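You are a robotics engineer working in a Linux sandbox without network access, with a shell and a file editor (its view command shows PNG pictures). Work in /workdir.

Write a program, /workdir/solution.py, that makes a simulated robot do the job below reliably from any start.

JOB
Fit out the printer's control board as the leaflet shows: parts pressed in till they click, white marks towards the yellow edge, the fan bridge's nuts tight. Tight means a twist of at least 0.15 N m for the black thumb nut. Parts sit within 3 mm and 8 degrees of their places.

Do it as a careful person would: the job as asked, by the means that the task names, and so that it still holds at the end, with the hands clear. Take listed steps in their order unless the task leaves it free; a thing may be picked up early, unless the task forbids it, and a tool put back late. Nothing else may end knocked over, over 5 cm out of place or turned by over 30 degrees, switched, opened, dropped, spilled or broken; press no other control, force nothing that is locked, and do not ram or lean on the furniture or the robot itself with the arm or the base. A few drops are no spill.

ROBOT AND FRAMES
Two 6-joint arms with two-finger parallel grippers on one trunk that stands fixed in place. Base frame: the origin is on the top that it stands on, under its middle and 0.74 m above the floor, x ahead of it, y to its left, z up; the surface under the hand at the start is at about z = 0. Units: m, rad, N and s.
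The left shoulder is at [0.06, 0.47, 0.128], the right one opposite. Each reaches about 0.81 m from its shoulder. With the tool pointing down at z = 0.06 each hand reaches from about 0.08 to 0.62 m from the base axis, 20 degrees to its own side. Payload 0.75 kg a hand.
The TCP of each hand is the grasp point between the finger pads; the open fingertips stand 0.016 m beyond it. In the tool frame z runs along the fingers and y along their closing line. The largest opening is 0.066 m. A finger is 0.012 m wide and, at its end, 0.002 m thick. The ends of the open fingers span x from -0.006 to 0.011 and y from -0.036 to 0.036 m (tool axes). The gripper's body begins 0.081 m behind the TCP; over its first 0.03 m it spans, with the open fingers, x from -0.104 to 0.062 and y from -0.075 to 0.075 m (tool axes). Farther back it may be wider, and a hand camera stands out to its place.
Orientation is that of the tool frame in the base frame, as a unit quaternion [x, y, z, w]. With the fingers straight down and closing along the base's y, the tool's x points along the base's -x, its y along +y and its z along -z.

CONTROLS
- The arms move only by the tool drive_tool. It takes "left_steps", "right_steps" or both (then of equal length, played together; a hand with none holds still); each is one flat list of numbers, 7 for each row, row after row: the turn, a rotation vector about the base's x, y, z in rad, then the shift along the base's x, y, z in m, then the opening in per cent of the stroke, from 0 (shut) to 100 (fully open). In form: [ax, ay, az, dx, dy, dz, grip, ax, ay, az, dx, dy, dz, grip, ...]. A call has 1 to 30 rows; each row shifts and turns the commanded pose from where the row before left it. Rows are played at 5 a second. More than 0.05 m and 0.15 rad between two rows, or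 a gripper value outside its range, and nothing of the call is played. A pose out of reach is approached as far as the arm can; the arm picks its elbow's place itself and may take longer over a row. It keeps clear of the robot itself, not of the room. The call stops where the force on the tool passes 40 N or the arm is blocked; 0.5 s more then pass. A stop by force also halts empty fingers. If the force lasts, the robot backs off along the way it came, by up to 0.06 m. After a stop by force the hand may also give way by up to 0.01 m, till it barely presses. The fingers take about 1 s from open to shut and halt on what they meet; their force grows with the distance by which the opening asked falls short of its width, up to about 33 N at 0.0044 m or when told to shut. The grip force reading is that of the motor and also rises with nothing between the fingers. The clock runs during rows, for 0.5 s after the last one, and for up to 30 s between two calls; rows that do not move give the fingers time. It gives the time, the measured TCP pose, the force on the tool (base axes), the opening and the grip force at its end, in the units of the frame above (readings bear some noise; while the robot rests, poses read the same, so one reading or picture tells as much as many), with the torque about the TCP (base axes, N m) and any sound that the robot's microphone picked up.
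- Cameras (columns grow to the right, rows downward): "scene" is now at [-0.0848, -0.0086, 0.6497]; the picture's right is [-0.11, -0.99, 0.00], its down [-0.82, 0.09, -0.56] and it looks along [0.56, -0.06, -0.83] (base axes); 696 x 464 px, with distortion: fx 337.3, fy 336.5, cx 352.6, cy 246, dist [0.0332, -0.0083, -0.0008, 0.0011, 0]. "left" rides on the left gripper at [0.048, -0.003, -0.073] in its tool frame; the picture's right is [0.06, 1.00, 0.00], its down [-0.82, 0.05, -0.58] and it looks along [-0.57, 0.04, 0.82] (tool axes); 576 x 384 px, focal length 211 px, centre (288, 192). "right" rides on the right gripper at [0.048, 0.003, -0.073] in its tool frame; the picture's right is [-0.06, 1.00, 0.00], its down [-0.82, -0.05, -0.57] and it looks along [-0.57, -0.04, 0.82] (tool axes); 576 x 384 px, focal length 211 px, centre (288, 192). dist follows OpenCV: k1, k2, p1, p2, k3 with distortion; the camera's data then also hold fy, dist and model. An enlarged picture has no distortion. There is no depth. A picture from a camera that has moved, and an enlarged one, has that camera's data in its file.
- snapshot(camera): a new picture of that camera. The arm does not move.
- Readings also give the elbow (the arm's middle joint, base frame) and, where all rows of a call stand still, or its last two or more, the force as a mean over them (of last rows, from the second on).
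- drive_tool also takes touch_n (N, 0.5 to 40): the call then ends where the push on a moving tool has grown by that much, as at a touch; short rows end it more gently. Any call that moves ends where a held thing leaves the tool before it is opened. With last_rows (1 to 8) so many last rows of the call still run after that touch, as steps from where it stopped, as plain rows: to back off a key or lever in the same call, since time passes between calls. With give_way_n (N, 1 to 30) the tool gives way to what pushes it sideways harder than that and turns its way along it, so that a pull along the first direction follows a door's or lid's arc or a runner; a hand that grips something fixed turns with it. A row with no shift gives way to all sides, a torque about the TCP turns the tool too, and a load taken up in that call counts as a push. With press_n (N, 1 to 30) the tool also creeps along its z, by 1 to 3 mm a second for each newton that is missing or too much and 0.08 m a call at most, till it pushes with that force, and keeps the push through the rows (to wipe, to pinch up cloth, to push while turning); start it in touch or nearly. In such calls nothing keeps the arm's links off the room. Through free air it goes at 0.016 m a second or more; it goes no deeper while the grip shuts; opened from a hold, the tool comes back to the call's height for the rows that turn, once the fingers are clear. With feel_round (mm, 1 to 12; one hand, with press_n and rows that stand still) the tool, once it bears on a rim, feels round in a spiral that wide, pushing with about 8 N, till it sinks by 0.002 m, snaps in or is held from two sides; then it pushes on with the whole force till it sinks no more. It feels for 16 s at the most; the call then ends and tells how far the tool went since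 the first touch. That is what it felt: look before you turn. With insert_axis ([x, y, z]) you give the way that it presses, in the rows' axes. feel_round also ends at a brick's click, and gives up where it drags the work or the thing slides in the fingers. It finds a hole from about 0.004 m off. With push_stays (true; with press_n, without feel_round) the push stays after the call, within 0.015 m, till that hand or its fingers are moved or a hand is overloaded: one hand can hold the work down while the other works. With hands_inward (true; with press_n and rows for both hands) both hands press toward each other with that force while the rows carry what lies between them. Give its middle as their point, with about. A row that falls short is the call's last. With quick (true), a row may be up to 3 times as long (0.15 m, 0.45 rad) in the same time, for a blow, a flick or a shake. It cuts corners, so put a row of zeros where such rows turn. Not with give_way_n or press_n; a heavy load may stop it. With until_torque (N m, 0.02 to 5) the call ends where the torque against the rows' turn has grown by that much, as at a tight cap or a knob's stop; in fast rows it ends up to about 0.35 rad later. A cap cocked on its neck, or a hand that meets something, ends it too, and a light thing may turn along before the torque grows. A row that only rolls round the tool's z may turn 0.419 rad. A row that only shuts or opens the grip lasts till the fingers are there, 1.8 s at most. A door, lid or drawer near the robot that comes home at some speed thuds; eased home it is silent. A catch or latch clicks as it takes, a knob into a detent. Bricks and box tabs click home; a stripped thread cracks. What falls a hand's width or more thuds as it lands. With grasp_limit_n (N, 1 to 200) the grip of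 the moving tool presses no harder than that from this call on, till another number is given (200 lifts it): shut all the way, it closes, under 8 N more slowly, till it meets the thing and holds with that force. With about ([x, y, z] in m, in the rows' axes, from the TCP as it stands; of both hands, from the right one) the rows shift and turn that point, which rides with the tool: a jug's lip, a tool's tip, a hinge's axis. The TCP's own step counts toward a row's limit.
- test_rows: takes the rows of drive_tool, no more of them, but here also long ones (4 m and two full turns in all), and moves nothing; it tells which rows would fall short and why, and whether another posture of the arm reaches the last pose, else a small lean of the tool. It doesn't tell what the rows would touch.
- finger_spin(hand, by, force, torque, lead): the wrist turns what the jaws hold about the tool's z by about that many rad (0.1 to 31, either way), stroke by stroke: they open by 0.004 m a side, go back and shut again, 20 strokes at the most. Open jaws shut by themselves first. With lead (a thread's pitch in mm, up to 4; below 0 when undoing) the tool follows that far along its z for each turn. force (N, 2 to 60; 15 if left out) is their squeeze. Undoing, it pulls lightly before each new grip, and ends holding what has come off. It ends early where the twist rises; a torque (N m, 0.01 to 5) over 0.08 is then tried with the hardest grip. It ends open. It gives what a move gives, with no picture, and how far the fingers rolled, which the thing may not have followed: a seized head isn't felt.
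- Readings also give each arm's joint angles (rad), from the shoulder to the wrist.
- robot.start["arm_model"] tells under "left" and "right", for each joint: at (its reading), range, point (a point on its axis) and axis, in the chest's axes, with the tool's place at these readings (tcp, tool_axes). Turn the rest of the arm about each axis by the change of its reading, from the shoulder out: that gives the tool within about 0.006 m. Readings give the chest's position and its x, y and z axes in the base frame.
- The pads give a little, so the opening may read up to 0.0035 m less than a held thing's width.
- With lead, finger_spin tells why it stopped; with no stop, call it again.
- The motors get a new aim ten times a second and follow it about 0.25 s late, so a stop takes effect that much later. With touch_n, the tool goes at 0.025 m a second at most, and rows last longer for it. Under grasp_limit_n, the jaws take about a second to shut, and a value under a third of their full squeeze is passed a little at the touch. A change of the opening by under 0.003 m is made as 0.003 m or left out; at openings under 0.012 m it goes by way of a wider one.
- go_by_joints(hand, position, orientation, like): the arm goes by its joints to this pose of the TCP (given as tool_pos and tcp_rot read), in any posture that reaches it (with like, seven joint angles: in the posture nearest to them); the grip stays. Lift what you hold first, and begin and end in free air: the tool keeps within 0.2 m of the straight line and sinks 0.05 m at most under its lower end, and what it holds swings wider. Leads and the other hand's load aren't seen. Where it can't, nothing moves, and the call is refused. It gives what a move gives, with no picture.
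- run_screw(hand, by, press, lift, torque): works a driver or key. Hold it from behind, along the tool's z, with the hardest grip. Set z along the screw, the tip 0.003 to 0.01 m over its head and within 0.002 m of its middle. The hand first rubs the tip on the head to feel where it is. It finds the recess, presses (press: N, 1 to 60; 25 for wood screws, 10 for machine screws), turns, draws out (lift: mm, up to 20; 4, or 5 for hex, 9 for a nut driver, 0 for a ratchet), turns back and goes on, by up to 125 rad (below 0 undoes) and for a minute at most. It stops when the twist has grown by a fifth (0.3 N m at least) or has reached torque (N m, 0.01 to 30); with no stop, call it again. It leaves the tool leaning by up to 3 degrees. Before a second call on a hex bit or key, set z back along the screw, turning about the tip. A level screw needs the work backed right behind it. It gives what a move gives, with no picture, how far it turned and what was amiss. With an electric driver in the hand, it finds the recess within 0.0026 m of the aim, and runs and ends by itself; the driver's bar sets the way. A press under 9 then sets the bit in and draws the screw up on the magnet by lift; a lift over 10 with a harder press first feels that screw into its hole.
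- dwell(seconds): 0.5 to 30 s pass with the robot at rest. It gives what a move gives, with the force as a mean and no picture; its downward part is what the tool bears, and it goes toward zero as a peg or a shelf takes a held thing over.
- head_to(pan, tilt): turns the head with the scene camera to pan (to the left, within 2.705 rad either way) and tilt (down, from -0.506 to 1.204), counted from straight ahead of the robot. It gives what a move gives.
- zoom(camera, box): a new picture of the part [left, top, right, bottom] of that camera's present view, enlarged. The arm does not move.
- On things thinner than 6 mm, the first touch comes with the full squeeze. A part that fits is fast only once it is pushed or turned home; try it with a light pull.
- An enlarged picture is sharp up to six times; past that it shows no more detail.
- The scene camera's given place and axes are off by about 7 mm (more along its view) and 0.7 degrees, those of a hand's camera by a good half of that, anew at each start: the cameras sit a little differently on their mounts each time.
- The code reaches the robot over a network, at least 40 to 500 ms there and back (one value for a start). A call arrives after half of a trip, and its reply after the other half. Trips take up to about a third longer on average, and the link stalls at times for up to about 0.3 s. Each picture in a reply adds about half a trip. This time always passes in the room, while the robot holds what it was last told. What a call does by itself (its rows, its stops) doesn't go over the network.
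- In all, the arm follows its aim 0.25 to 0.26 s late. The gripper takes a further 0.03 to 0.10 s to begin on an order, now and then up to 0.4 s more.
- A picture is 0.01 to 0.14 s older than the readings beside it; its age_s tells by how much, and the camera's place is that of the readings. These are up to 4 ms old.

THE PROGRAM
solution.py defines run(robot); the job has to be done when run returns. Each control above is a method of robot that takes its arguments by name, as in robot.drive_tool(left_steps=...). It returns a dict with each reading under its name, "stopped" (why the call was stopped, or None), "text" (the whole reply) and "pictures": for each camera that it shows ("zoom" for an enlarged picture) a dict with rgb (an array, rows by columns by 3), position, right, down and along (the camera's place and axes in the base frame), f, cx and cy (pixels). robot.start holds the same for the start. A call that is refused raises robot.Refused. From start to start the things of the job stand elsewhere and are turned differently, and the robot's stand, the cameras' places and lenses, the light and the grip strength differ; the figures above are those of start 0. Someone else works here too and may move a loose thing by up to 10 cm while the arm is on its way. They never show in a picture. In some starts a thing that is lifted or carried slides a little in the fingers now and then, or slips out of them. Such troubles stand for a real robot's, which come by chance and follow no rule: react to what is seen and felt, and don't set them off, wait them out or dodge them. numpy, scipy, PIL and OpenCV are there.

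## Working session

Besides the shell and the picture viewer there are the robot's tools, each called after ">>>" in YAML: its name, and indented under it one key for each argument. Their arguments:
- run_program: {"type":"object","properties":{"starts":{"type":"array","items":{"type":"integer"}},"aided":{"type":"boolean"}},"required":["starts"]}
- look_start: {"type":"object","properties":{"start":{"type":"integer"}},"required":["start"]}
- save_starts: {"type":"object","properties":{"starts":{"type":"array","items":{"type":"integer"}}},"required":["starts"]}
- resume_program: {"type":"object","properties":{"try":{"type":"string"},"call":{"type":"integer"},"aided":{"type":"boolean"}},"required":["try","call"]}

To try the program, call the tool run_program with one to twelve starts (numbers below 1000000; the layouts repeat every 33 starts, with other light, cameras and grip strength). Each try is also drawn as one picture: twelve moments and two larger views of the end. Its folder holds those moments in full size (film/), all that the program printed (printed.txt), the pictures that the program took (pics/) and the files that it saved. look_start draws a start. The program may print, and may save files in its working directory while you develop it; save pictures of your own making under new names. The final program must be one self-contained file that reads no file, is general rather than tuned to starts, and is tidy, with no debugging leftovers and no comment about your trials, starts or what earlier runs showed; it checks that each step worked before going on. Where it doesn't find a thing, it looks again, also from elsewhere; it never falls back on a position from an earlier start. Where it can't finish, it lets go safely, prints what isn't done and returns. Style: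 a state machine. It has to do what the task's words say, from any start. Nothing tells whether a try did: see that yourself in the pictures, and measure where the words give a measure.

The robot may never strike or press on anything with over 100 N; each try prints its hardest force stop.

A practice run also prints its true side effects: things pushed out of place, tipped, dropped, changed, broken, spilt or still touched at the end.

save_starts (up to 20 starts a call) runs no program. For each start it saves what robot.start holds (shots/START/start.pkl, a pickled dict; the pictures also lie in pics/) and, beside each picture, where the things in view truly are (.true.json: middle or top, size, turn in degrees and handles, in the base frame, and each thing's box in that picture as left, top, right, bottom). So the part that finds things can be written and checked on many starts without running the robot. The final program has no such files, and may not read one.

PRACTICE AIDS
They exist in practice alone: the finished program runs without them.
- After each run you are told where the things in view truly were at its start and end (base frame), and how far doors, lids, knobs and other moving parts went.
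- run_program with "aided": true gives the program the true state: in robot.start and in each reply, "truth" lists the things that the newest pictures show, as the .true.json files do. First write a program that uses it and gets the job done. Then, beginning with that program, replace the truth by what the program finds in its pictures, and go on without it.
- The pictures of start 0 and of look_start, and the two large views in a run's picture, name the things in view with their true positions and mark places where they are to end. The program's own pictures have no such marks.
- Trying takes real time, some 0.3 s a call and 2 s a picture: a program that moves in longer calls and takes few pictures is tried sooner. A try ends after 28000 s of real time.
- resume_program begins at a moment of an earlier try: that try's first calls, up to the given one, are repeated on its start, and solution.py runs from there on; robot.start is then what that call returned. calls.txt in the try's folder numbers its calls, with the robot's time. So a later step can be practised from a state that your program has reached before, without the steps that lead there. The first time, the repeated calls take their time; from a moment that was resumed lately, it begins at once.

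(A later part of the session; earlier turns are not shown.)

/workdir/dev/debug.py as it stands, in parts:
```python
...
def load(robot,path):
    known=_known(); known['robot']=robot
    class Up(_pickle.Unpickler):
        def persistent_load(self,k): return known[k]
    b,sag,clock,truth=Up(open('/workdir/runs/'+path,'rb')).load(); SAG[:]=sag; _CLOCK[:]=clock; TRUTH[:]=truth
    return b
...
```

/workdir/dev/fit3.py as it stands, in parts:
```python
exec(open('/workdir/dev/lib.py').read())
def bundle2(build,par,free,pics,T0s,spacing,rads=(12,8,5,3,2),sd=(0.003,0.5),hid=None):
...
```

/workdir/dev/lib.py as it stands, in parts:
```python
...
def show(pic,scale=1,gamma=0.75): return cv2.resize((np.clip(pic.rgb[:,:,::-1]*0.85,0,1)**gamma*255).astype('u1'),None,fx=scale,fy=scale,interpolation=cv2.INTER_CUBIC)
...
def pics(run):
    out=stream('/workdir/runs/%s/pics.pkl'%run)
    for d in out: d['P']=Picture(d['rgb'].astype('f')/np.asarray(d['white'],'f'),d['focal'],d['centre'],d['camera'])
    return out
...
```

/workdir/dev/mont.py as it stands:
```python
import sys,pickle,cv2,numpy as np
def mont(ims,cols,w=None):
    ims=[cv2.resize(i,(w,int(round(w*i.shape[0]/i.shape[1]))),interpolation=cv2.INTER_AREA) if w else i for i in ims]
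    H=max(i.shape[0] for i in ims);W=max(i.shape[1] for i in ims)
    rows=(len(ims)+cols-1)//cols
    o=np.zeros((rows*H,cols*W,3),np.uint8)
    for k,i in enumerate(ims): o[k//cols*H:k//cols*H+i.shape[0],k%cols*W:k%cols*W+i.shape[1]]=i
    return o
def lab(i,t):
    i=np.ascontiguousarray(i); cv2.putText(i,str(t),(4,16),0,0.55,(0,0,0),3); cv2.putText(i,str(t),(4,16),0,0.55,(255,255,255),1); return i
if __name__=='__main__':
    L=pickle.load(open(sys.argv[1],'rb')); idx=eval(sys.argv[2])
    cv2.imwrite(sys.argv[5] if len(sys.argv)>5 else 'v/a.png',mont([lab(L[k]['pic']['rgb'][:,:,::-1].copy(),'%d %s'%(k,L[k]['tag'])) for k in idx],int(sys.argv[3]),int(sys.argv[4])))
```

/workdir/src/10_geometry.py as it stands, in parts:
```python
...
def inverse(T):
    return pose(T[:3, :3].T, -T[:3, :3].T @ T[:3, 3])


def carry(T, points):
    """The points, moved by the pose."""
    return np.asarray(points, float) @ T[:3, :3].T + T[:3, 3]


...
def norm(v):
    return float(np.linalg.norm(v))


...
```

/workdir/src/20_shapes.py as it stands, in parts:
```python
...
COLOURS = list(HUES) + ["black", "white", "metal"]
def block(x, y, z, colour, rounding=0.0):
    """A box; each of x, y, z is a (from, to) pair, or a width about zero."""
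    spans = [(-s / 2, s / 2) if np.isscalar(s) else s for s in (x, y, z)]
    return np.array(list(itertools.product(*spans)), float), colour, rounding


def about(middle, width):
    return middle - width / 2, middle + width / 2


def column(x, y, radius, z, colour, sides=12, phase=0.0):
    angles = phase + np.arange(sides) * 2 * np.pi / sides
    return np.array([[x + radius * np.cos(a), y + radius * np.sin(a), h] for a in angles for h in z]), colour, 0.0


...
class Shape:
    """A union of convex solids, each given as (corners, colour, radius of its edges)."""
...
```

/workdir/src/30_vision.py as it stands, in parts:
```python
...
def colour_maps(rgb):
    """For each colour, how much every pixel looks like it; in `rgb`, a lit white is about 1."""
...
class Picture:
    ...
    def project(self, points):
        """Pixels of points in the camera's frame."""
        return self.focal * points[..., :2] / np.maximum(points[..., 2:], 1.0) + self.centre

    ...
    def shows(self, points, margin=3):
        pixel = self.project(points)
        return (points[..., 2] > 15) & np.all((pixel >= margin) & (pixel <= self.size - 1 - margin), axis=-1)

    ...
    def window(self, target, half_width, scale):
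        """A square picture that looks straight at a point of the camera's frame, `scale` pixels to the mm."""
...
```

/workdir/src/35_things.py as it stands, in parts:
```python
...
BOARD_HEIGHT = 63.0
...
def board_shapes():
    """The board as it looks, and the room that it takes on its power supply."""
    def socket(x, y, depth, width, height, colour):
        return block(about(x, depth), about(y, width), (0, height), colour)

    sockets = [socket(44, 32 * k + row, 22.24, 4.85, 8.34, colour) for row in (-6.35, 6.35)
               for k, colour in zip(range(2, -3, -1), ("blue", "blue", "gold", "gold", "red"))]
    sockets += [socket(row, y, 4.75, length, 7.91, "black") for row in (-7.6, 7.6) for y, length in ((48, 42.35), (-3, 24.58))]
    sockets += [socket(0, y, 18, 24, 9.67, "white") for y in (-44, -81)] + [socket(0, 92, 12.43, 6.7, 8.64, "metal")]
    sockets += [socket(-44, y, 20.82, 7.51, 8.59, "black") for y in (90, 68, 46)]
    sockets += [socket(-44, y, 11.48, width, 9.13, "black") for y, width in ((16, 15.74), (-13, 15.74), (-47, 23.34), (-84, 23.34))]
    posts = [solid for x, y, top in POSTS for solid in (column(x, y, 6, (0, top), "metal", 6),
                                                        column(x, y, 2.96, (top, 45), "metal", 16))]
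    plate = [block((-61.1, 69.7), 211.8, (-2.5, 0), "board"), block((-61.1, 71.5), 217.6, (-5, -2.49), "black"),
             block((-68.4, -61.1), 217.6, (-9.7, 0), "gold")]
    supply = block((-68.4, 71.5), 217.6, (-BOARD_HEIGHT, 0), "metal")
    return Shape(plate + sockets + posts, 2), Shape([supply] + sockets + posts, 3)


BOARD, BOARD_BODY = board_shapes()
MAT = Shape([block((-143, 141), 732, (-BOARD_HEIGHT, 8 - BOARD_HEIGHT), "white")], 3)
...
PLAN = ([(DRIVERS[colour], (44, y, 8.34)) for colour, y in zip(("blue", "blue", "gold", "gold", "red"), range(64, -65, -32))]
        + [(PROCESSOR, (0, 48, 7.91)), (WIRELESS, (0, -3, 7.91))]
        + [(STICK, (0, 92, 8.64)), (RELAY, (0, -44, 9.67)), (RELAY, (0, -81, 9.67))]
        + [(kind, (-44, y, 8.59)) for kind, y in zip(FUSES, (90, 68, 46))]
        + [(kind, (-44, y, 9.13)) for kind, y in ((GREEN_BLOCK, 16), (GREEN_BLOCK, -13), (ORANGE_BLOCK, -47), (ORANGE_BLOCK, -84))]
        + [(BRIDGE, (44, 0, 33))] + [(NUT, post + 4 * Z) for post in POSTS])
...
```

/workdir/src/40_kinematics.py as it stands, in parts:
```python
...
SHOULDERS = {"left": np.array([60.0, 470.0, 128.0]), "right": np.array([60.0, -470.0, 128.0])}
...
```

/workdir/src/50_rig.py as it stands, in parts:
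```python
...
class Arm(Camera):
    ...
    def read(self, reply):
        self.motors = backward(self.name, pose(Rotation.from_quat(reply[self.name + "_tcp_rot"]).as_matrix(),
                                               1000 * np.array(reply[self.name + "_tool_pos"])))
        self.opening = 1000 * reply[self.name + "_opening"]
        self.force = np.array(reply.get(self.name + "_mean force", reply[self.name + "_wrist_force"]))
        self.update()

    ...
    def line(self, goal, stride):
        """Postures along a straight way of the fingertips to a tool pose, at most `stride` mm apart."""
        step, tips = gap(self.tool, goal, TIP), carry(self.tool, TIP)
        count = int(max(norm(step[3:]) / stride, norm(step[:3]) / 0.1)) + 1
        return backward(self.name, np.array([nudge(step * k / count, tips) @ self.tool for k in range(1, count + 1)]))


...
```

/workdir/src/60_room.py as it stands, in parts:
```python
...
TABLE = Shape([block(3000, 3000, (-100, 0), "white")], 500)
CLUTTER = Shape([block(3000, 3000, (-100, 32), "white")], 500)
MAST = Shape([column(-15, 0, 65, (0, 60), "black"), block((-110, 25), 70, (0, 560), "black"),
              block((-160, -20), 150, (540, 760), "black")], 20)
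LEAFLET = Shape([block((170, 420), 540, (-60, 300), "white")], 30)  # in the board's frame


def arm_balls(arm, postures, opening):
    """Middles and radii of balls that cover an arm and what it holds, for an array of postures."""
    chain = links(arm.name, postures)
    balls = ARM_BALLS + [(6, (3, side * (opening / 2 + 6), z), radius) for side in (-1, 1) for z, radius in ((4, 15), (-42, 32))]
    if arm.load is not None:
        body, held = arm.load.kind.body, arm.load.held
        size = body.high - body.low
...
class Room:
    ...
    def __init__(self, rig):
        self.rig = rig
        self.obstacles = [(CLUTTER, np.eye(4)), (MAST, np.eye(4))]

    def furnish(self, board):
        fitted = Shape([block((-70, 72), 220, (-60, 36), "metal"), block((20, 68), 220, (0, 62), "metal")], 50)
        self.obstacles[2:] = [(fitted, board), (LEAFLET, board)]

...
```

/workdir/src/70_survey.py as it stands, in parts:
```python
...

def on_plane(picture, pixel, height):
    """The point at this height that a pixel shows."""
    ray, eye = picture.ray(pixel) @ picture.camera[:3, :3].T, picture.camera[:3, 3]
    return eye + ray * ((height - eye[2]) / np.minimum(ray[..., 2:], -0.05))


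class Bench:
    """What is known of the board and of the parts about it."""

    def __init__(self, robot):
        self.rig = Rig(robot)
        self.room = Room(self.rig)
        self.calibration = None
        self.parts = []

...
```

View /workdir/v/a.png

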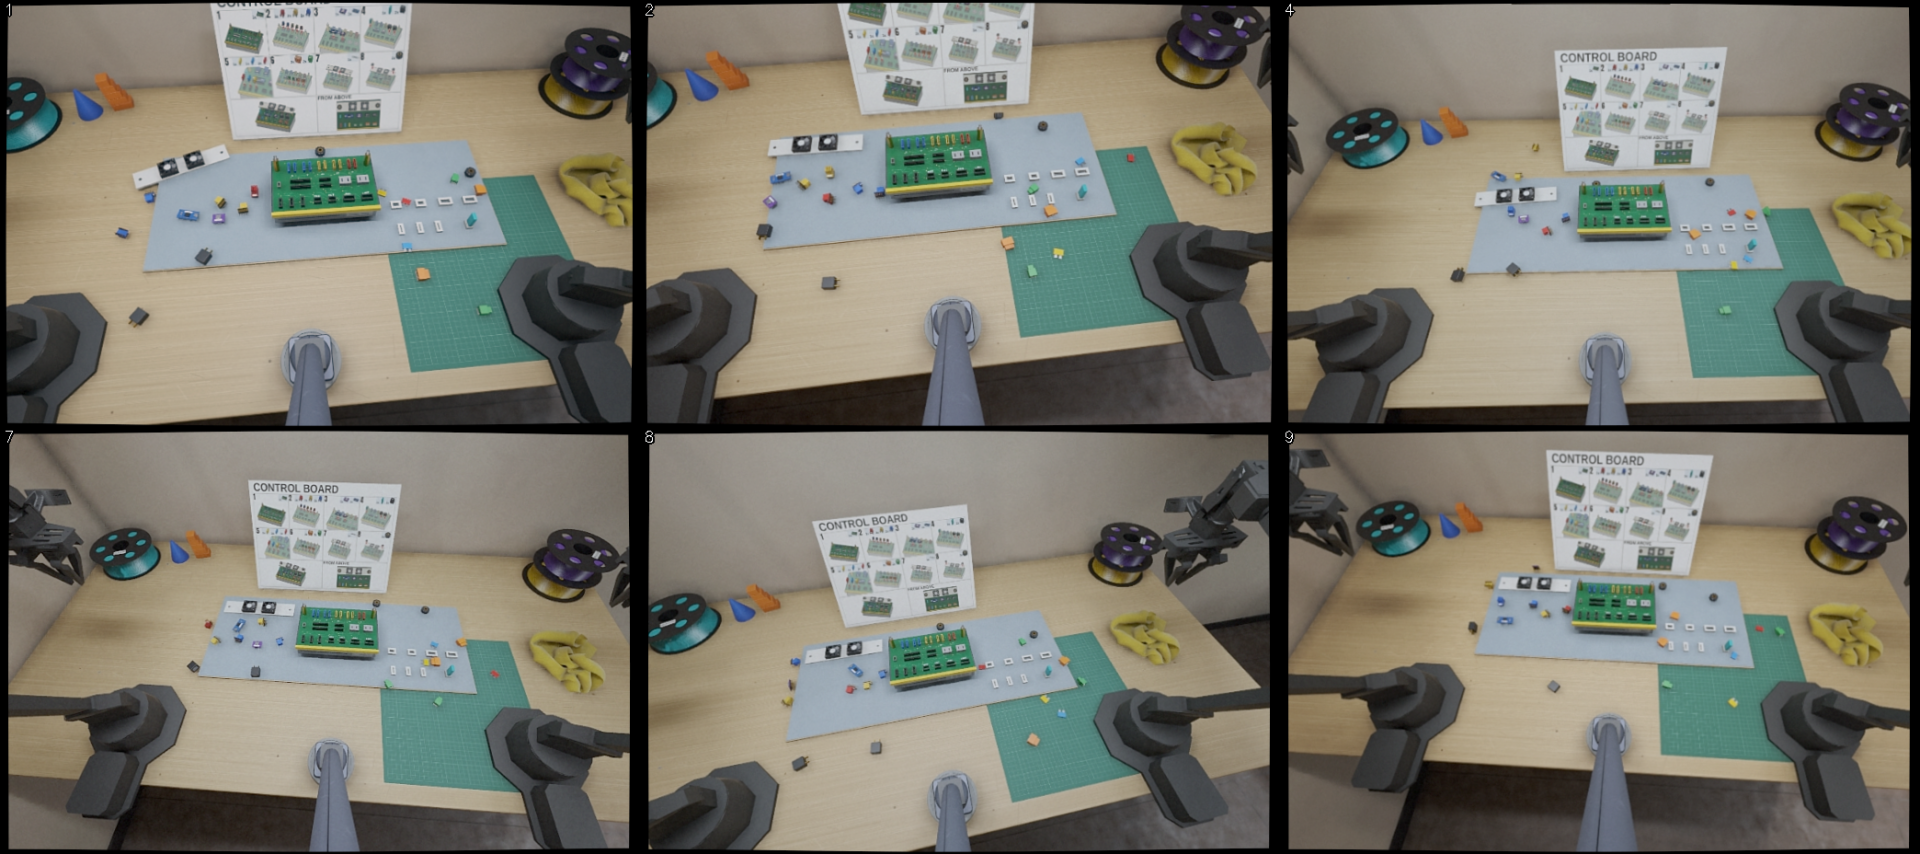

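View /workdir/v/b.png

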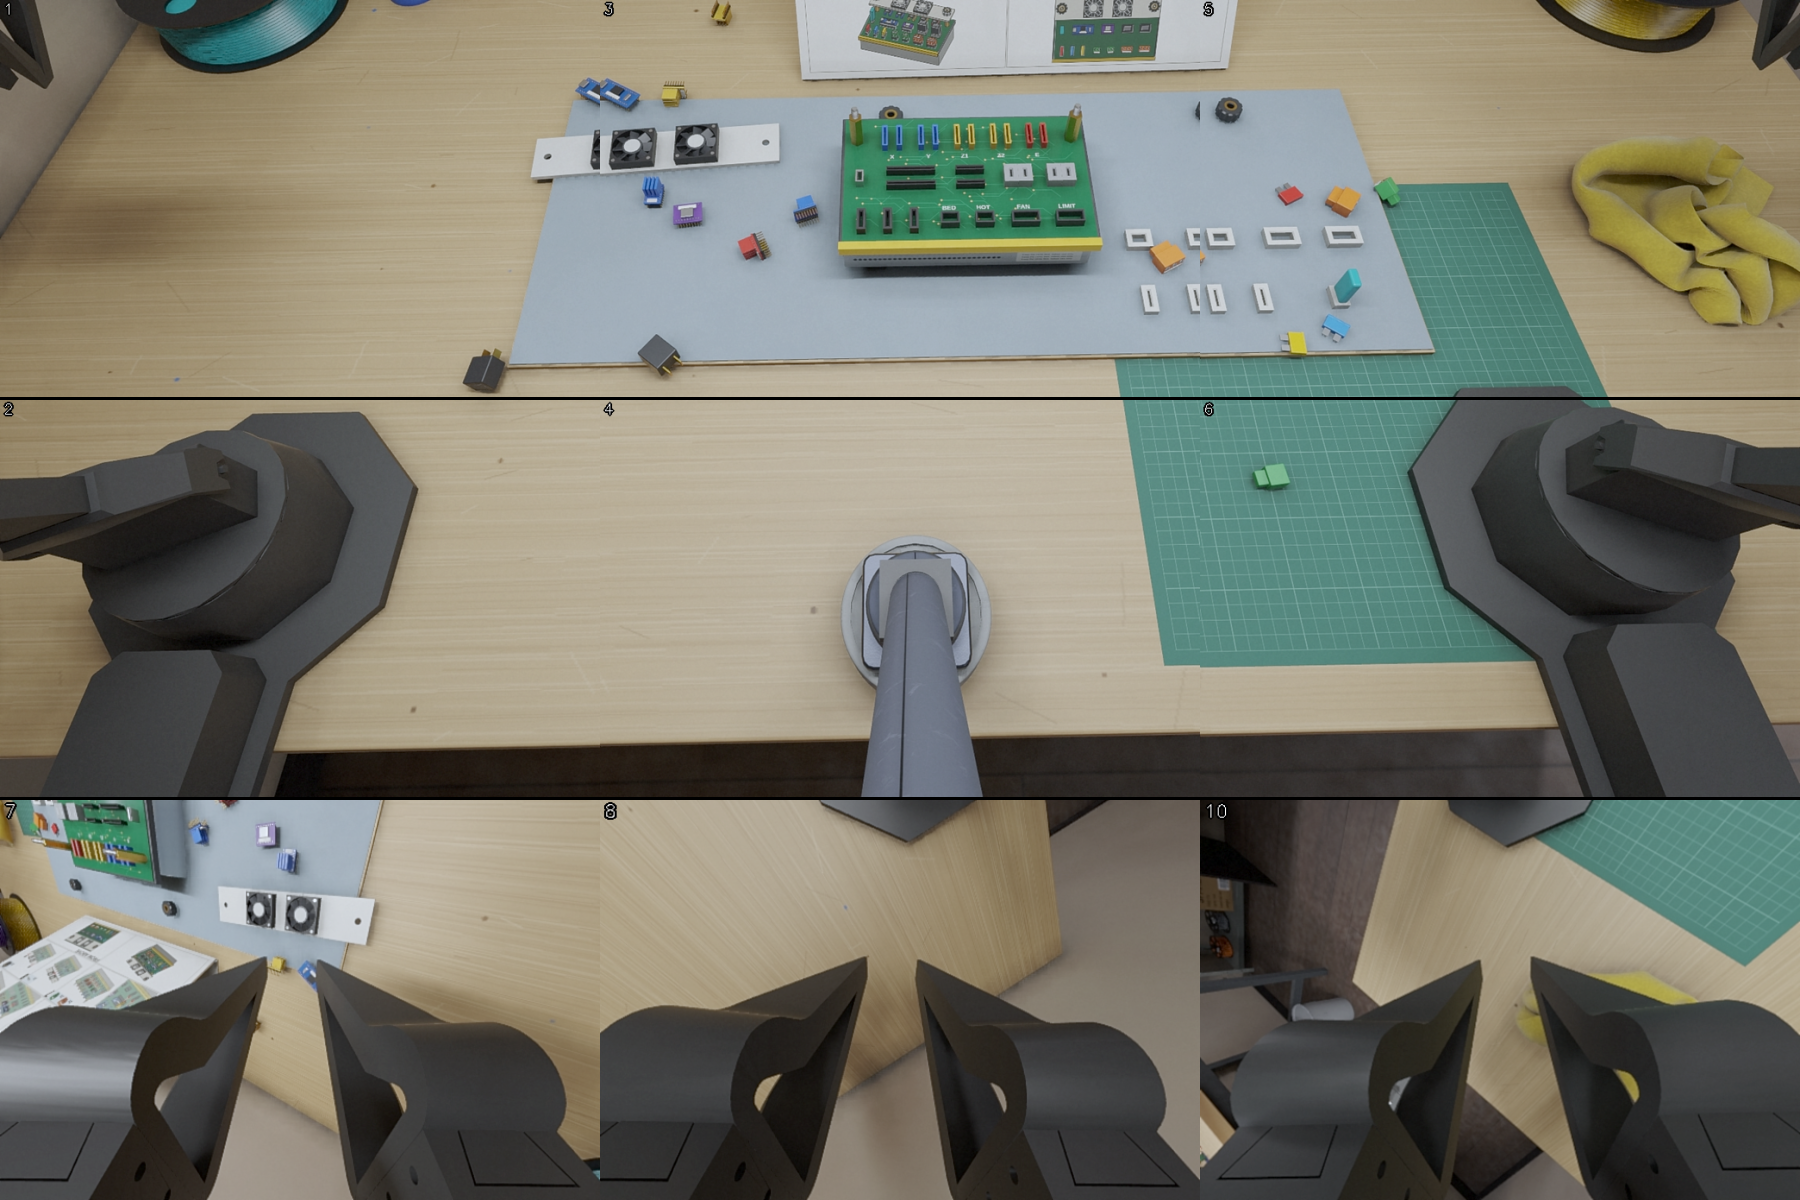

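```bash
cd /workdir; cat > /tmp/a.py <<'E'
exec(open('/workdir/dev/lib.py').read())
ims=[]
for s in (7,8):
    L=pics('025_start%d'%s); P=L[0]['P']
    xs=np.arange(950,-250,-1.5); ys=np.arange(950,-1000,-2.2)
    G=np.stack(np.meshgrid(xs,ys,[0],indexing='ij'),-1)[:,:,0]
    uv=P.project(carry(inverse(P.camera),G)).astype('f')
    im=cv2.remap(show(P),uv,None,cv2.INTER_LINEAR)
    for x in range(-200,950,100):
        r=int((950-x)/1.5); cv2.line(im,(0,r),(2000,r),(255,255,0),1); cv2.putText(im,str(x),(2,r-2),0,.45,(0,0,255))
    for y in range(-900,950,100):
        c=int((950-y)/2.2); cv2.line(im,(c,0),(c,2000),(255,255,0),1); cv2.putText(im,str(y),(c+2,14),0,.45,(0,0,255))
    ims.append(im)
cv2.imwrite('/workdir/v/a.png',mont(ims,2))
E
python3 /tmp/a.py
```

```text
(no output)
```

View /workdir/v/a.png

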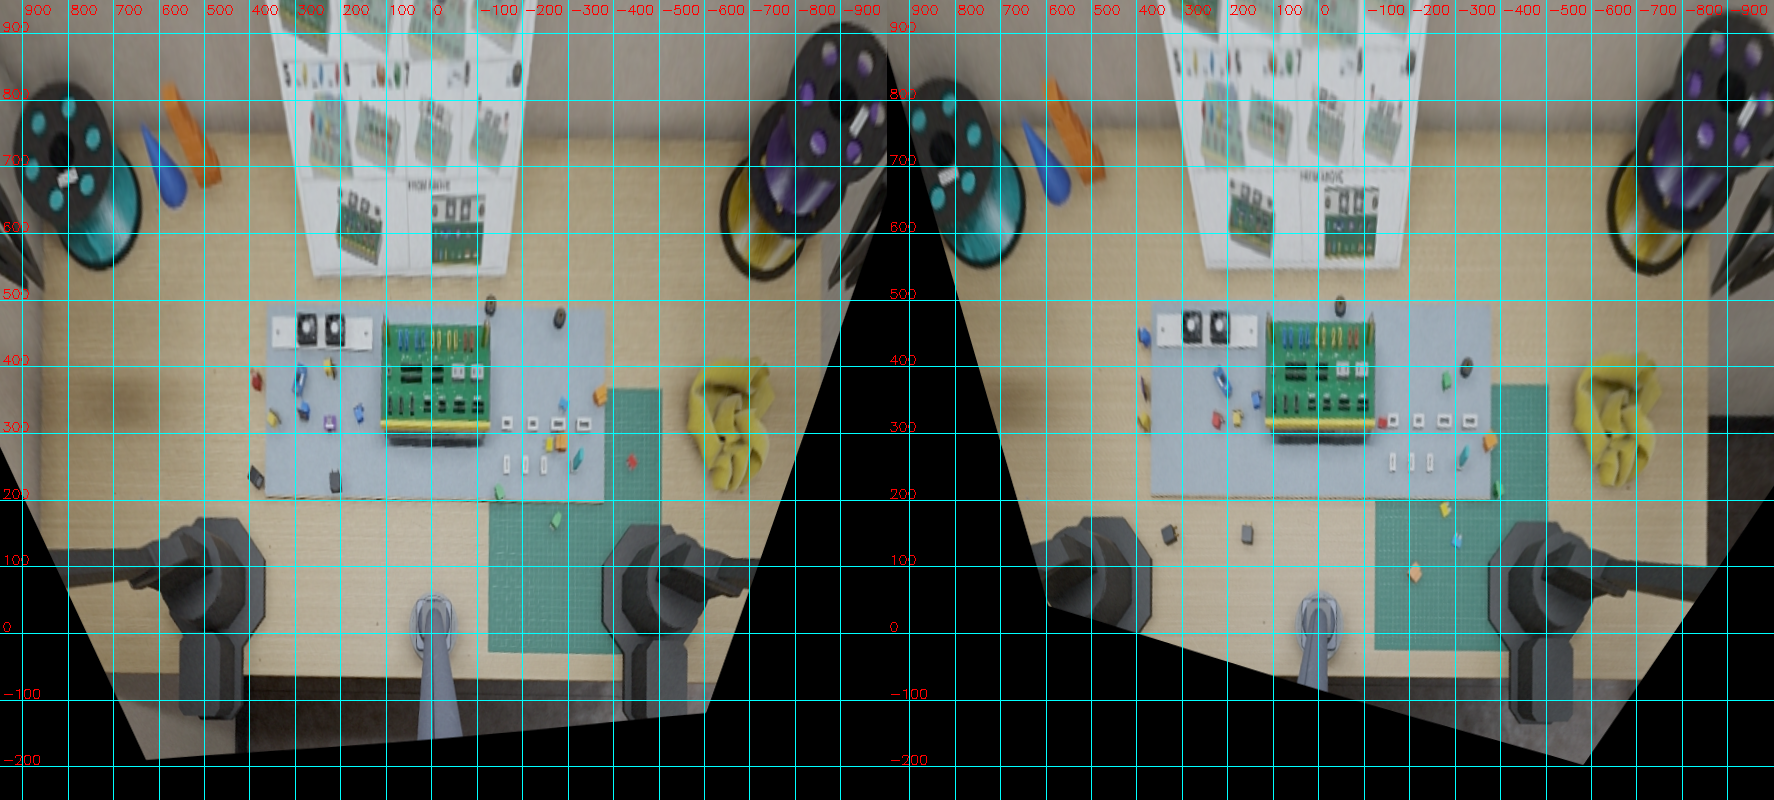

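```bash
cd /workdir; python3 - <<'E'
s=open('src/60_room.py').read()
s=s.replace('''CLUTTER = Shape([block(3000, 3000, (-100, 32), "white")], 500)
MAST = Shape([column(-15, 0, 65, (0, 60), "black"), block((-110, 25), 70, (0, 560), "black"),
              block((-160, -20), 150, (540, 760), "black")], 20)
LEAFLET = Shape([block((170, 420), 540, (-60, 300), "white")], 30)  # in the board's frame
''','''CLUTTER = Shape([block(3000, 3000, (-100, 32), "white")], 500)
# The bench's walls, and its far corners, where other things are kept.
SURROUNDINGS = Shape([block((740, 900), 1700, (0, 900), "white")]
                     + [solid for side in (-1, 1) for solid in (block(1800, about(side * 900, 100), (0, 900), "white"),
                                                                block((535, 740), about(side * 740, 230), (0, 170), "white"),
                                                                block((630, 740), about(side * 550, 200), (0, 100), "white"))], 500)
MAST = Shape([column(0, 0, 56, (0, 20), "black"), block((-110, 40), 64, (0, 560), "black"),
              block((-160, -20), 150, (540, 760), "black")], 6)
BASES = Shape([solid for x, y, _ in SHOULDERS.values() for solid in (
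    column(x, y, 106, (0, 22), "black"), column(x, y, 76, (22, 150), "black"), block((-130, 0), about(y, 130), (0, 60), "black"))], 6)
LEAFLET = Shape([block((185, 420), (-150, 270), (-BOARD_HEIGHT, 300), "white")], 8)  # in the board's frame
''')
s=s.replace("self.obstacles = [(CLUTTER, np.eye(4)), (MAST, np.eye(4))]","self.obstacles = [(shape, np.eye(4)) for shape in (CLUTTER, SURROUNDINGS, MAST)]")
s=s.replace("self.obstacles[2:] =","self.obstacles[3:] =")
open('src/60_room.py','w').write(s)
E
cat > src/65_spots.py <<'E'
# ---------------------------------------------------------------------------------------------
# Patches of colour
# ---------------------------------------------------------------------------------------------

PART_COLOURS = sorted({kind.colour for kind, _ in PLAN})
BENCH_LOW, BENCH_HIGH = np.array([-60.0, -760.0]), np.array([700.0, 760.0])  # where parts are sought


@dataclass(eq=False)
class Spot:
    """A patch of colour that may be a part."""
    colour: str
    at: np.ndarray
    area: float
    tried: int = 0


def on_plane(picture, pixel, height):
    """The point at this height that a pixel shows."""
    ray, eye = picture.ray(pixel) @ picture.camera[:3, :3].T, picture.camera[:3, 3]
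    return eye + ray * ((height - eye[2]) / np.minimum(ray[..., 2:], -0.05))


def outlines(picture, things):
    """Mask of the pixels that these things, with their poses in the base frame, cover."""
    mask = np.zeros(picture.size[::-1], "u1")
    for shape, place in things:
        for corners, _, _ in shape.solids:
            seen = carry(inverse(picture.camera) @ place, corners)
            ahead, behind = seen[seen[:, 2] > 5], seen[seen[:, 2] <= 5]
            if len(ahead):
                cuts = [a + (b - a) * (a[2] - 5) / (a[2] - b[2]) for a in ahead for b in behind]
                pixels = np.clip(picture.project(np.vstack([ahead] + cuts)), -30000, 30000)
                cv2.fillConvexPoly(mask, cv2.convexHull(np.round(pixels).astype(np.int32)), 1)
    return mask


def find_spots(picture, known, board):
    """The patches of the parts' colours in a picture, but for the things known to be there."""
    rim = np.array([(u, v) for u in np.linspace(0, 1, 5) for v in np.linspace(0, 1, 5)]) * picture.size
    footprint, eye = on_plane(picture, rim, 10)[:, :2], picture.camera[:3, 3]
    low, high = np.maximum(footprint.min(0), BENCH_LOW), np.minimum(footprint.max(0), BENCH_HIGH)
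    if (high - low).min() < 30:
        return []
    grid = np.stack(np.meshgrid(np.arange(low[0], high[0]), np.arange(low[1], high[1]), [10.0]), -1)[:, :, 0]
    seen = carry(inverse(picture.camera), grid)
    pixels = picture.project(seen).astype("f")
    from_above = cv2.remap(cv2.blur(picture.rgb, (2, 2)), pixels, None, cv2.INTER_LINEAR, borderMode=cv2.BORDER_REPLICATE)
    covered = cv2.remap(outlines(picture, known) | (picture.rgb.max(2) == 0), pixels, None, cv2.INTER_NEAREST)
    usable = picture.shows(seen) & (seen[..., 2] < 2.5 * picture.focal) & (cv2.dilate(covered, np.ones((5, 5))) == 0)
    tone = np.clip(np.sqrt(from_above) * 230, 0, 255).astype("u1")
    stands_out = usable & (cv2.absdiff(tone, cv2.medianBlur(tone, 71)).max(2) > 22)
    likeness, spots = colour_maps(from_above), []
    for colour in PART_COLOURS:
        mask = (stands_out & (likeness[COLOURS.index(colour)] > 0.5)).astype("u1")
        mask = cv2.morphologyEx(cv2.morphologyEx(mask, cv2.MORPH_CLOSE, np.ones((3, 3))), cv2.MORPH_OPEN, np.ones((3, 3)))
        _, _, stats, middles = cv2.connectedComponentsWithStats(mask)
        for (_, _, width, height, area), middle in zip(stats[1:], middles[1:]):
            if (90 if colour == "black" else 30) < area and max(width, height) < (130 if colour == "black" else 65):
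                at = np.r_[low + middle, 10.0]
                higher = eye + (at - eye) * (eye[2] - BOARD_HEIGHT - 8) / (eye[2] - 10)
                on_board = (np.abs(carry(inverse(board), higher)[:2]) < (70, 109)).all()
                spots.append(Spot(colour, higher if on_board else at, float(area)))
    return spots
E
python3 - <<'E'
s=open('/workdir/src/70_survey.py').read()
a=s.index('def on_plane'); b=s.index('class Bench')
open('/workdir/src/70_survey.py','w').write(s[:a]+s[b:])
s=open('/workdir/src/35_things.py').read()
s=s.replace('''    supply = block((-68.4, 71.5), 217.6, (-BOARD_HEIGHT, 0), "metal")
    return Shape(plate + sockets + posts, 2), Shape([supply] + sockets + posts, 3)
''','''    supply = block((-68.4, 71.5), 217.6, (-BOARD_HEIGHT, 0), "metal")
    return Shape(plate + sockets + posts, 2), Shape([supply] + sockets + posts, 3), Shape(plate[2:] + sockets + posts, 20)
''').replace("BOARD, BOARD_BODY = board_shapes()","BOARD, BOARD_BODY, FITTINGS = board_shapes()").replace('''"""The board as it looks, and the room that it takes on its power supply."""''','''"""The board as it looks, the room that it takes on its power supply, and the fittings on it."""''')
open('/workdir/src/35_things.py','w').write(s)
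E
cat > /tmp/a.py <<'E'
exec(open('/workdir/dev/lib.py').read())
def truth(s):
    seen={}
    for c in ('scene','left','right'):
        for t in json.load(open(f'/workdir/shots/{s}/pics/000_{c}.true.json'))['things']: seen[(t['name'],tuple(t['centre']))]=t
    return list(seen.values())
COL={'fan':'black','processor':'blue','wireless':'purple','plug-in':'black','yellow':'gold'}
ims=[]
for s in (1,2,3,4,7,8,9):
    L=pics('025_start%d'%s); S=[]; t0=time.time()
    for d in L[1:7]:
        known=[(MAST,np.eye(4)),(BASES,np.eye(4)),(SURROUNDINGS,np.eye(4)),(LEAFLET,d['board']),(FITTINGS,d['board'])]
        S+=find_spots(d['P'],known,d['board'])
    print('start',s,len(S),'%.1fs'%(time.time()-t0),L[0]['board'][:3,3])
    used=set()
    for t in truth(s):
        c=np.array(t['centre'])*1000; col=t['name'].split()[0]; col=COL.get(col,col)
        m=[q for q in S if q.colour==col and norm((q.at-c)[:2])<(50 if 'fan' in t['name'] else 20)]
        used|=set(m)
        if not m or sum(q.area for q in m)<80: print('   weak',t['name'],c,[q.area for q in m])
    print('   others',' '.join('%s(%.0f,%.0f,%.0f):%.0f'%(q.colour,*q.at,q.area) for q in S if q not in used))
E
python3 /tmp/a.py
```

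```text
start 1 0 1.0s [334.28 -48.19  65.99]
   weak fan bridge [453. 270.  16.] []
   weak blue driver module [374. 331.   8.] []
   weak blue driver module [283. 372.  12.] []
   weak gold driver module [340. 174.  16.] []
   weak gold driver module [320. 125.  16.] []
   weak red driver module [360. 100.  20.] []
   weak processor module [314. 240.  15.] []
   weak wireless module [300. 175.  15.] []
   weak plug-in relay [103. 311.   8.] []
   weak plug-in relay [216. 197.  16.] []
   weak red fuse [ 310. -229.   11.] []
   weak blue fuse [ 203. -210.   11.] []
   weak yellow fuse [ 343. -182.   11.] []
   weak green terminal block [ 365. -353.   15.] []
   weak green terminal block [  64. -330.    7.] []
   weak orange terminal block [ 144. -230.    7.] []
   others 
start 2 0 0.9s [337.19  -0.91  62.34]
   weak fan bridge [447. 279.  16.] []
   weak blue driver module [317. 177.  16.] []
   weak blue driver module [298. 131.  16.] []
   weak gold driver module [360. 240.  20.] []
   weak gold driver module [339. 297.  16.] []
   weak red driver module [294. 239.  16.] []
   weak processor module [360. 348.  15.] []
   weak wireless module [300. 363.  15.] []
   weak plug-in relay [229. 365.  16.] []
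   weak plug-in relay [109. 226.   8.] []
   weak red fuse [ 337. -451.    3.] []
   weak blue fuse [ 333. -326.   11.] []
   weak yellow fuse [ 122. -226.    3.] []
   weak green terminal block [  91. -163.    7.] []
   weak green terminal block [ 271. -200.   15.] []
   weak orange terminal block [ 215. -227.   15.] []
   others 
start 3 0 1.5s [337.54  -3.23  63.57]
   weak fan bridge [435. 245.  16.] []
   weak blue driver module [360. 330.  20.] []
   weak blue driver module [492. 291.  13.] []
   weak gold driver module [319. 148.  16.] []
   weak gold driver module [337. 206.  16.] []
   weak red driver module [493. 231.  12.] []
   weak processor module [316. 279.  15.] []
   weak wireless module [300. 225.  15.] []
   weak plug-in relay [220. 362.  16.] []
   weak plug-in relay [175. 137.  10.] []
   weak red fuse [ 108. -128.    3.] []
   weak blue fuse [ 202. -221.   11.] []
   weak yellow fuse [ 367. -349.   11.] []
   weak green terminal block [ 196. -429.    7.] []
   weak green terminal block [ 113. -188.    7.] []
   weak orange terminal block [ 205. -360.   15.] []
   others 
start 4 0 1.2s [340.9  -49.26  62.11]
   weak fan bridge [415. 232.  16.] []
   weak blue driver module [339.  95.  16.] []
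   weak blue driver module [360. 235.  20.] []
   weak gold driver module [600. 199.  12.] []
   weak gold driver module [484. 233.  15.] []
   weak red driver module [301. 137.  16.] []
   weak processor module [484. 290.  15.] []
   weak wireless module [338. 201.  15.] []
   weak plug-in relay [192. 334.  12.] []
   weak plug-in relay [197. 204.  16.] []
   weak red fuse [ 355. -334.   11.] []
   weak blue fuse [ 215. -339.   11.] []
   weak yellow fuse [ 203. -301.   11.] []
   weak green terminal block [ 354. -428.   10.] []
   weak green terminal block [  98. -259.    7.] []
   weak orange terminal block [ 287. -226.   15.] []
   others 
start 7 0 1.3s [341.55  -5.9   62.36]
   weak fan bridge [435. 245.  16.] []
   weak blue driver module [316. 282.  16.] []
   weak blue driver module [318. 162.  16.] []
   weak gold driver module [305. 345.  16.] []
   weak gold driver module [379. 225.  16.] []
   weak red driver module [366. 387.  11.] []
   weak processor module [363. 291.  15.] []
   weak wireless module [300. 225.  15.] []
   weak plug-in relay [223. 389.  11.] []
   weak plug-in relay [217. 212.  16.] []
   weak red fuse [ 256. -430.    3.] []
   weak blue fuse [ 334. -277.   11.] []
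   weak yellow fuse [ 277. -244.   11.] []
   weak green terminal block [ 167. -266.    7.] []
   weak green terminal block [ 204. -139.   15.] []
   weak orange terminal block [ 346. -355.   15.] []
   others 
start 8 0 1.6s [343.95  -3.34  64.11]
   weak fan bridge [435. 245.  16.] []
   weak blue driver module [335. 136.  16.] []
   weak blue driver module [427. 382.  11.] []
   weak gold driver module [302. 381.  11.] []
   weak gold driver module [307. 176.  16.] []
   weak red driver module [303. 219.  16.] []
   weak processor module [359. 210.  15.] []
   weak wireless module [351. 381.   9.] []
   weak plug-in relay [138. 324.   8.] []
   weak plug-in relay [142. 157.   8.] []
   weak red fuse [ 307. -134.   11.] []
   weak blue fuse [ 135. -299.    3.] []
   weak yellow fuse [ 182. -274.    3.] []
   weak green terminal block [ 364. -269.   15.] []
   weak green terminal block [ 209. -385.    8.] []
   weak orange terminal block [  84. -206.    7.] []
   others 
start 9 0 1.2s [342.48   5.51  61.7 ]
   weak fan bridge [435. 245.  16.] []
   weak blue driver module [360. 330.  20.] []
   weak blue driver module [358. 236.  16.] []
   weak gold driver module [426. 386.  12.] []
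   weak gold driver module [326. 193.  16.] []
   weak red driver module [345. 138.  16.] []
   weak processor module [300. 305.  15.] []
   weak wireless module [500. 252.  12.] []
   weak plug-in relay [271. 392.  11.] []
   weak plug-in relay [118. 146.   8.] []
   weak red fuse [ 321. -410.    3.] []
   weak blue fuse [ 225. -324.   11.] []
   weak yellow fuse [ 102. -303.    3.] []
   weak green terminal block [ 136. -142.    7.] []
   weak green terminal block [ 310. -459.    7.] []
   weak orange terminal block [ 341. -171.   15.] []
   others 
```

```bash
cd /workdir; python3 - <<'E'
s=open('src/60_room.py').read()
s=s.replace('''MAST = Shape([column(0, 0, 56, (0, 20), "black"), block((-110, 40), 64, (0, 560), "black"),
              block((-160, -20), 150, (540, 760), "black")], 6)
''','''MAST = Shape([column(0, 0, 56, (0, 20), "black"), block((-110, 30), 64, (0, 130), "black"),
              block((-110, 25), 64, (130, 480), "black")], 6)
HEAD = Shape([block((-160, 0), 150, (480, 760), "black")], 50)
''').replace("(CLUTTER, SURROUNDINGS, MAST)]","(CLUTTER, SURROUNDINGS, MAST, HEAD)]").replace("self.obstacles[3:] =","self.obstacles[4:] =")
open('src/60_room.py','w').write(s)
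s=open('/tmp/a.py').read()
s=s.replace("used=set()","used=set(); E=[]").replace("used|=set(m)","used|=set(m); E+=[(q.at-c)[:2] for q in m[:1] if 'fan' not in t['name']]").replace("print('   others',","print('   err',np.mean(E,0),np.std(E,0),'others',").replace("        if not m or","        if m and sum(q.area for q in m)<60 or len(used)>2 and not m and 1 or 0 and not m or 0 and")
open('/tmp/a.py','w').write(s)
E
python3 /tmp/a.py 2>&1 | head -50
```

```text
start 1 52 1.0s [334.28 -48.19  65.99]
   weak gold driver module [320. 125.  16.] []
   weak red driver module [360. 100.  20.] []
   err [0.13 3.36] [3.82 5.3 ] others black(303,248,10):93 black(397,342,10):169 black(275,379,10):101 gold(85,313,10):33 gold(92,323,10):33 black(279,-128,10):789 black(470,-52,10):513 black(333,170,10):148 gold(142,-227,10):326 green(392,-128,71):287 green(394,-81,71):319 green(375,-48,71):45 green(392,35,71):111 green(371,55,71):34 red(379,105,10):97 black(365,-696,10):263 black(381,-396,10):640 gold(293,-717,10):501 gold(334,-709,10):55 gold(223,-662,10):322 gold(247,-661,10):113 gold(303,-661,10):67 gold(329,-658,10):173 gold(314,-657,10):32 gold(286,-617,10):182 gold(335,-407,10):444 gold(140,-232,10):302 orange(332,-405,10):565 red(318,-400,10):35 teal(257,-363,10):494
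start 2 33 0.9s [337.19  -0.91  62.34]
   weak blue driver module [298. 131.  16.] []
   weak plug-in relay [109. 226.   8.] []
   err [1.98 2.16] [4.35 3.53] others black(291,229,10):125 black(351,345,10):206 black(366,352,10):91 gold(220,365,10):37 gold(220,375,10):34 orange(297,235,10):58 gold(218,-231,10):438 orange(150,-117,10):57 gold(343,-673,10):148 gold(330,-653,10):65 gold(221,-610,10):316 gold(244,-607,10):105 gold(299,-609,10):110 gold(327,-608,10):72 gold(285,-563,10):212 teal(256,-312,10):431
start 3 51 1.5s [337.54  -3.23  63.57]
   weak plug-in relay [175. 137.  10.] []
   weak red fuse [ 108. -128.    3.] []
   weak green terminal block [ 113. -188.    7.] [33.0]
   err [ 1.87 -1.82] [3.23 3.78] others black(306,278,10):112 black(22,363,10):92 black(410,-282,10):523 black(580,-243,10):129 black(435,-202,10):474 black(624,-190,10):106 black(279,-95,10):257 green(366,-100,71):154 green(332,-102,71):69 green(388,-85,71):128 green(392,-52,71):81 green(379,-35,71):87 green(392,-19,71):56 green(372,-3,71):38 gold(222,-267,10):418 orange(220,-265,10):426 gold(383,-706,10):602 gold(255,-693,10):844 gold(407,-700,10):92 gold(293,-660,10):441 gold(331,-656,10):64 gold(244,-648,10):135 gold(273,-627,10):137 gold(245,-611,10):89 gold(325,-609,10):49 gold(287,-566,10):143 teal(256,-314,10):404 gold(219,-645,10):134 gold(220,-618,10):270 gold(208,-368,10):457 gold(219,-273,10):118 orange(219,-273,10):98
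start 4 51 1.2s [340.9  -49.26  62.11]
   weak gold driver module [600. 199.  12.] []
   err [5.36 2.31] [4.2  4.53] others black(588,600,10):671 gold(206,327,10):33 teal(596,606,10):280 black(576,-256,10):112 black(282,-138,10):401 black(409,15,71):163 black(339,93,10):272 gold(294,-229,10):438 green(557,-252,10):161 green(280,-133,71):171 green(394,-131,71):249 green(396,-101,71):204 green(398,-83,71):33 green(395,-65,71):150 green(397,-48,71):44 green(397,-33,71):61 green(377,15,71):51 green(396,36,71):76 green(296,49,71):47 black(370,-693,10):170 black(457,-298,10):531 gold(272,-745,10):429 gold(301,-711,10):492 gold(236,-721,10):98 gold(338,-706,10):60 gold(243,-696,10):400 gold(280,-676,10):147 gold(229,-660,10):331 gold(251,-659,10):117 gold(330,-656,10):156 gold(290,-616,10):164 gold(353,-385,10):462 orange(345,-378,10):280 teal(261,-363,10):461
start 7 49 1.3s [341.55  -5.9   62.36]
   err [ 5.02 -5.15] [5.29 3.61] others black(165,424,10):148 orange(361,376,10):100 black(461,-270,10):313 black(482,-127,10):413 black(319,279,10):248 green(368,-104,71):134 green(335,-103,71):59 green(388,-91,71):39 green(393,-54,71):95 green(376,-38,71):67 green(395,-22,71):64 black(520,-721,10):91 black(461,-275,10):524 gold(378,-710,10):624 gold(245,-694,10):1124 gold(402,-704,10):123 gold(280,-666,10):241 gold(298,-664,10):147 gold(327,-661,10):37 gold(219,-616,10):320 gold(243,-617,10):63 gold(322,-613,10):61 gold(284,-569,10):151 gold(331,-554,10):85 gold(351,-367,10):509 gold(283,-281,10):484 orange(288,-289,10):34 orange(279,-277,10):418 teal(257,-317,10):430
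start 8 42 1.5s [343.95  -3.34  64.11]
   weak wireless module [351. 381.   9.] []
   weak plug-in relay [142. 157.   8.] []
   weak orange terminal block [  84. -206.    7.] [44.0]
   err [ 4.83 -0.41] [4.3  4.37] others blue(383,216,10):291 gold(360,374,10):103 black(102,365,10):113 black(166,426,10):148 gold(144,308,10):31 gold(155,312,10):31 black(390,-318,10):552 black(285,-97,10):207 black(479,-46,10):486 gold(286,-368,10):289 green(384,-3,71):42 green(386,28,71):33 orange(279,-361,10):209 teal(261,-314,10):409 gold(385,-709,10):646 gold(252,-693,10):1124 gold(408,-704,10):88 gold(296,-663,10):469 gold(225,-615,10):304 gold(248,-611,10):111 gold(330,-612,10):45 gold(290,-568,10):139 gold(284,-372,10):466 orange(277,-361,10):159
start 9 43 1.1s [342.48   5.51  61.7 ]
   weak wireless module [500. 252.  12.] []
   weak plug-in relay [118. 146.   8.] []
   err [5.83 5.71] [3.95 3.45] others gold(258,394,10):171 black(453,-135,10):476 black(339,141,10):155 black(354,243,10):288 black(289,310,10):129 gold(353,-168,10):392 gold(266,-140,10):70 gold(346,146,10):77 green(380,6,71):51 green(357,18,71):52 green(398,40,71):273 green(357,52,71):43 green(398,70,71):45 green(395,89,71):169 green(369,108,71):58 orange(266,-140,10):69 black(168,-425,10):116 black(421,-283,10):513 gold(402,-700,10):434 gold(268,-685,10):1195 gold(309,-654,10):406 gold(346,-650,10):76 gold(359,-634,10):188 gold(243,-605,10):490 gold(325,-602,10):268 gold(299,-558,10):241 gold(348,-543,10):141 teal(266,-307,10):420
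```

```bash
cd /workdir; cat > /tmp/c.py <<'E'
exec(open('/workdir/dev/lib.py').read())
def truth(s):
    seen={}
    for c in ('scene','left','right'):
        for t in json.load(open(f'/workdir/shots/{s}/pics/000_{c}.true.json'))['things']: seen[(t['name'],tuple(t['centre']))]=t
    return list(seen.values())
ims=[]
for s in (1,2,3,4,7,8,9):
    L=pics('025_start%d'%s); row=[]
    for t in truth(s):
        if not any(k in t['name'] for k in ('relay','orange','wireless','yellow','gold','green')): continue
        c=np.array(t['centre'])*1000+[4,0,0]
        d=min(L[1:7],key=lambda d:np.abs(d['P'].project(carry(inverse(d['camera']),c))-d['P'].size/2).dot([1,1.5]))
        W,_=d['P'].window(carry(inverse(d['camera']),c),25,3)
        known=[(MAST,np.eye(4)),(BASES,np.eye(4)),(SURROUNDINGS,np.eye(4)),(LEAFLET,d['board']),(FITTINGS,d['board'])]
        im=show(W); m=outlines(W,known); im[m>0]=im[m>0]*0.7+[60,0,60]
        h=cv2.cvtColor(W.rgb[60:90,60:90]+0.02,cv2.COLOR_RGB2HSV).reshape(-1,3); h=h[np.argsort(h[:,2] if 'relay' in t['name'] else -h[:,1])[:450]]
        ims.append(lab(im,'%d %.0f %.2f %.2f'%(s,*np.median(h,0))))
cv2.imwrite('/workdir/v/a.png',mont(ims,9,170))
E
python3 /tmp/c.py
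```

```text
(no output)
```

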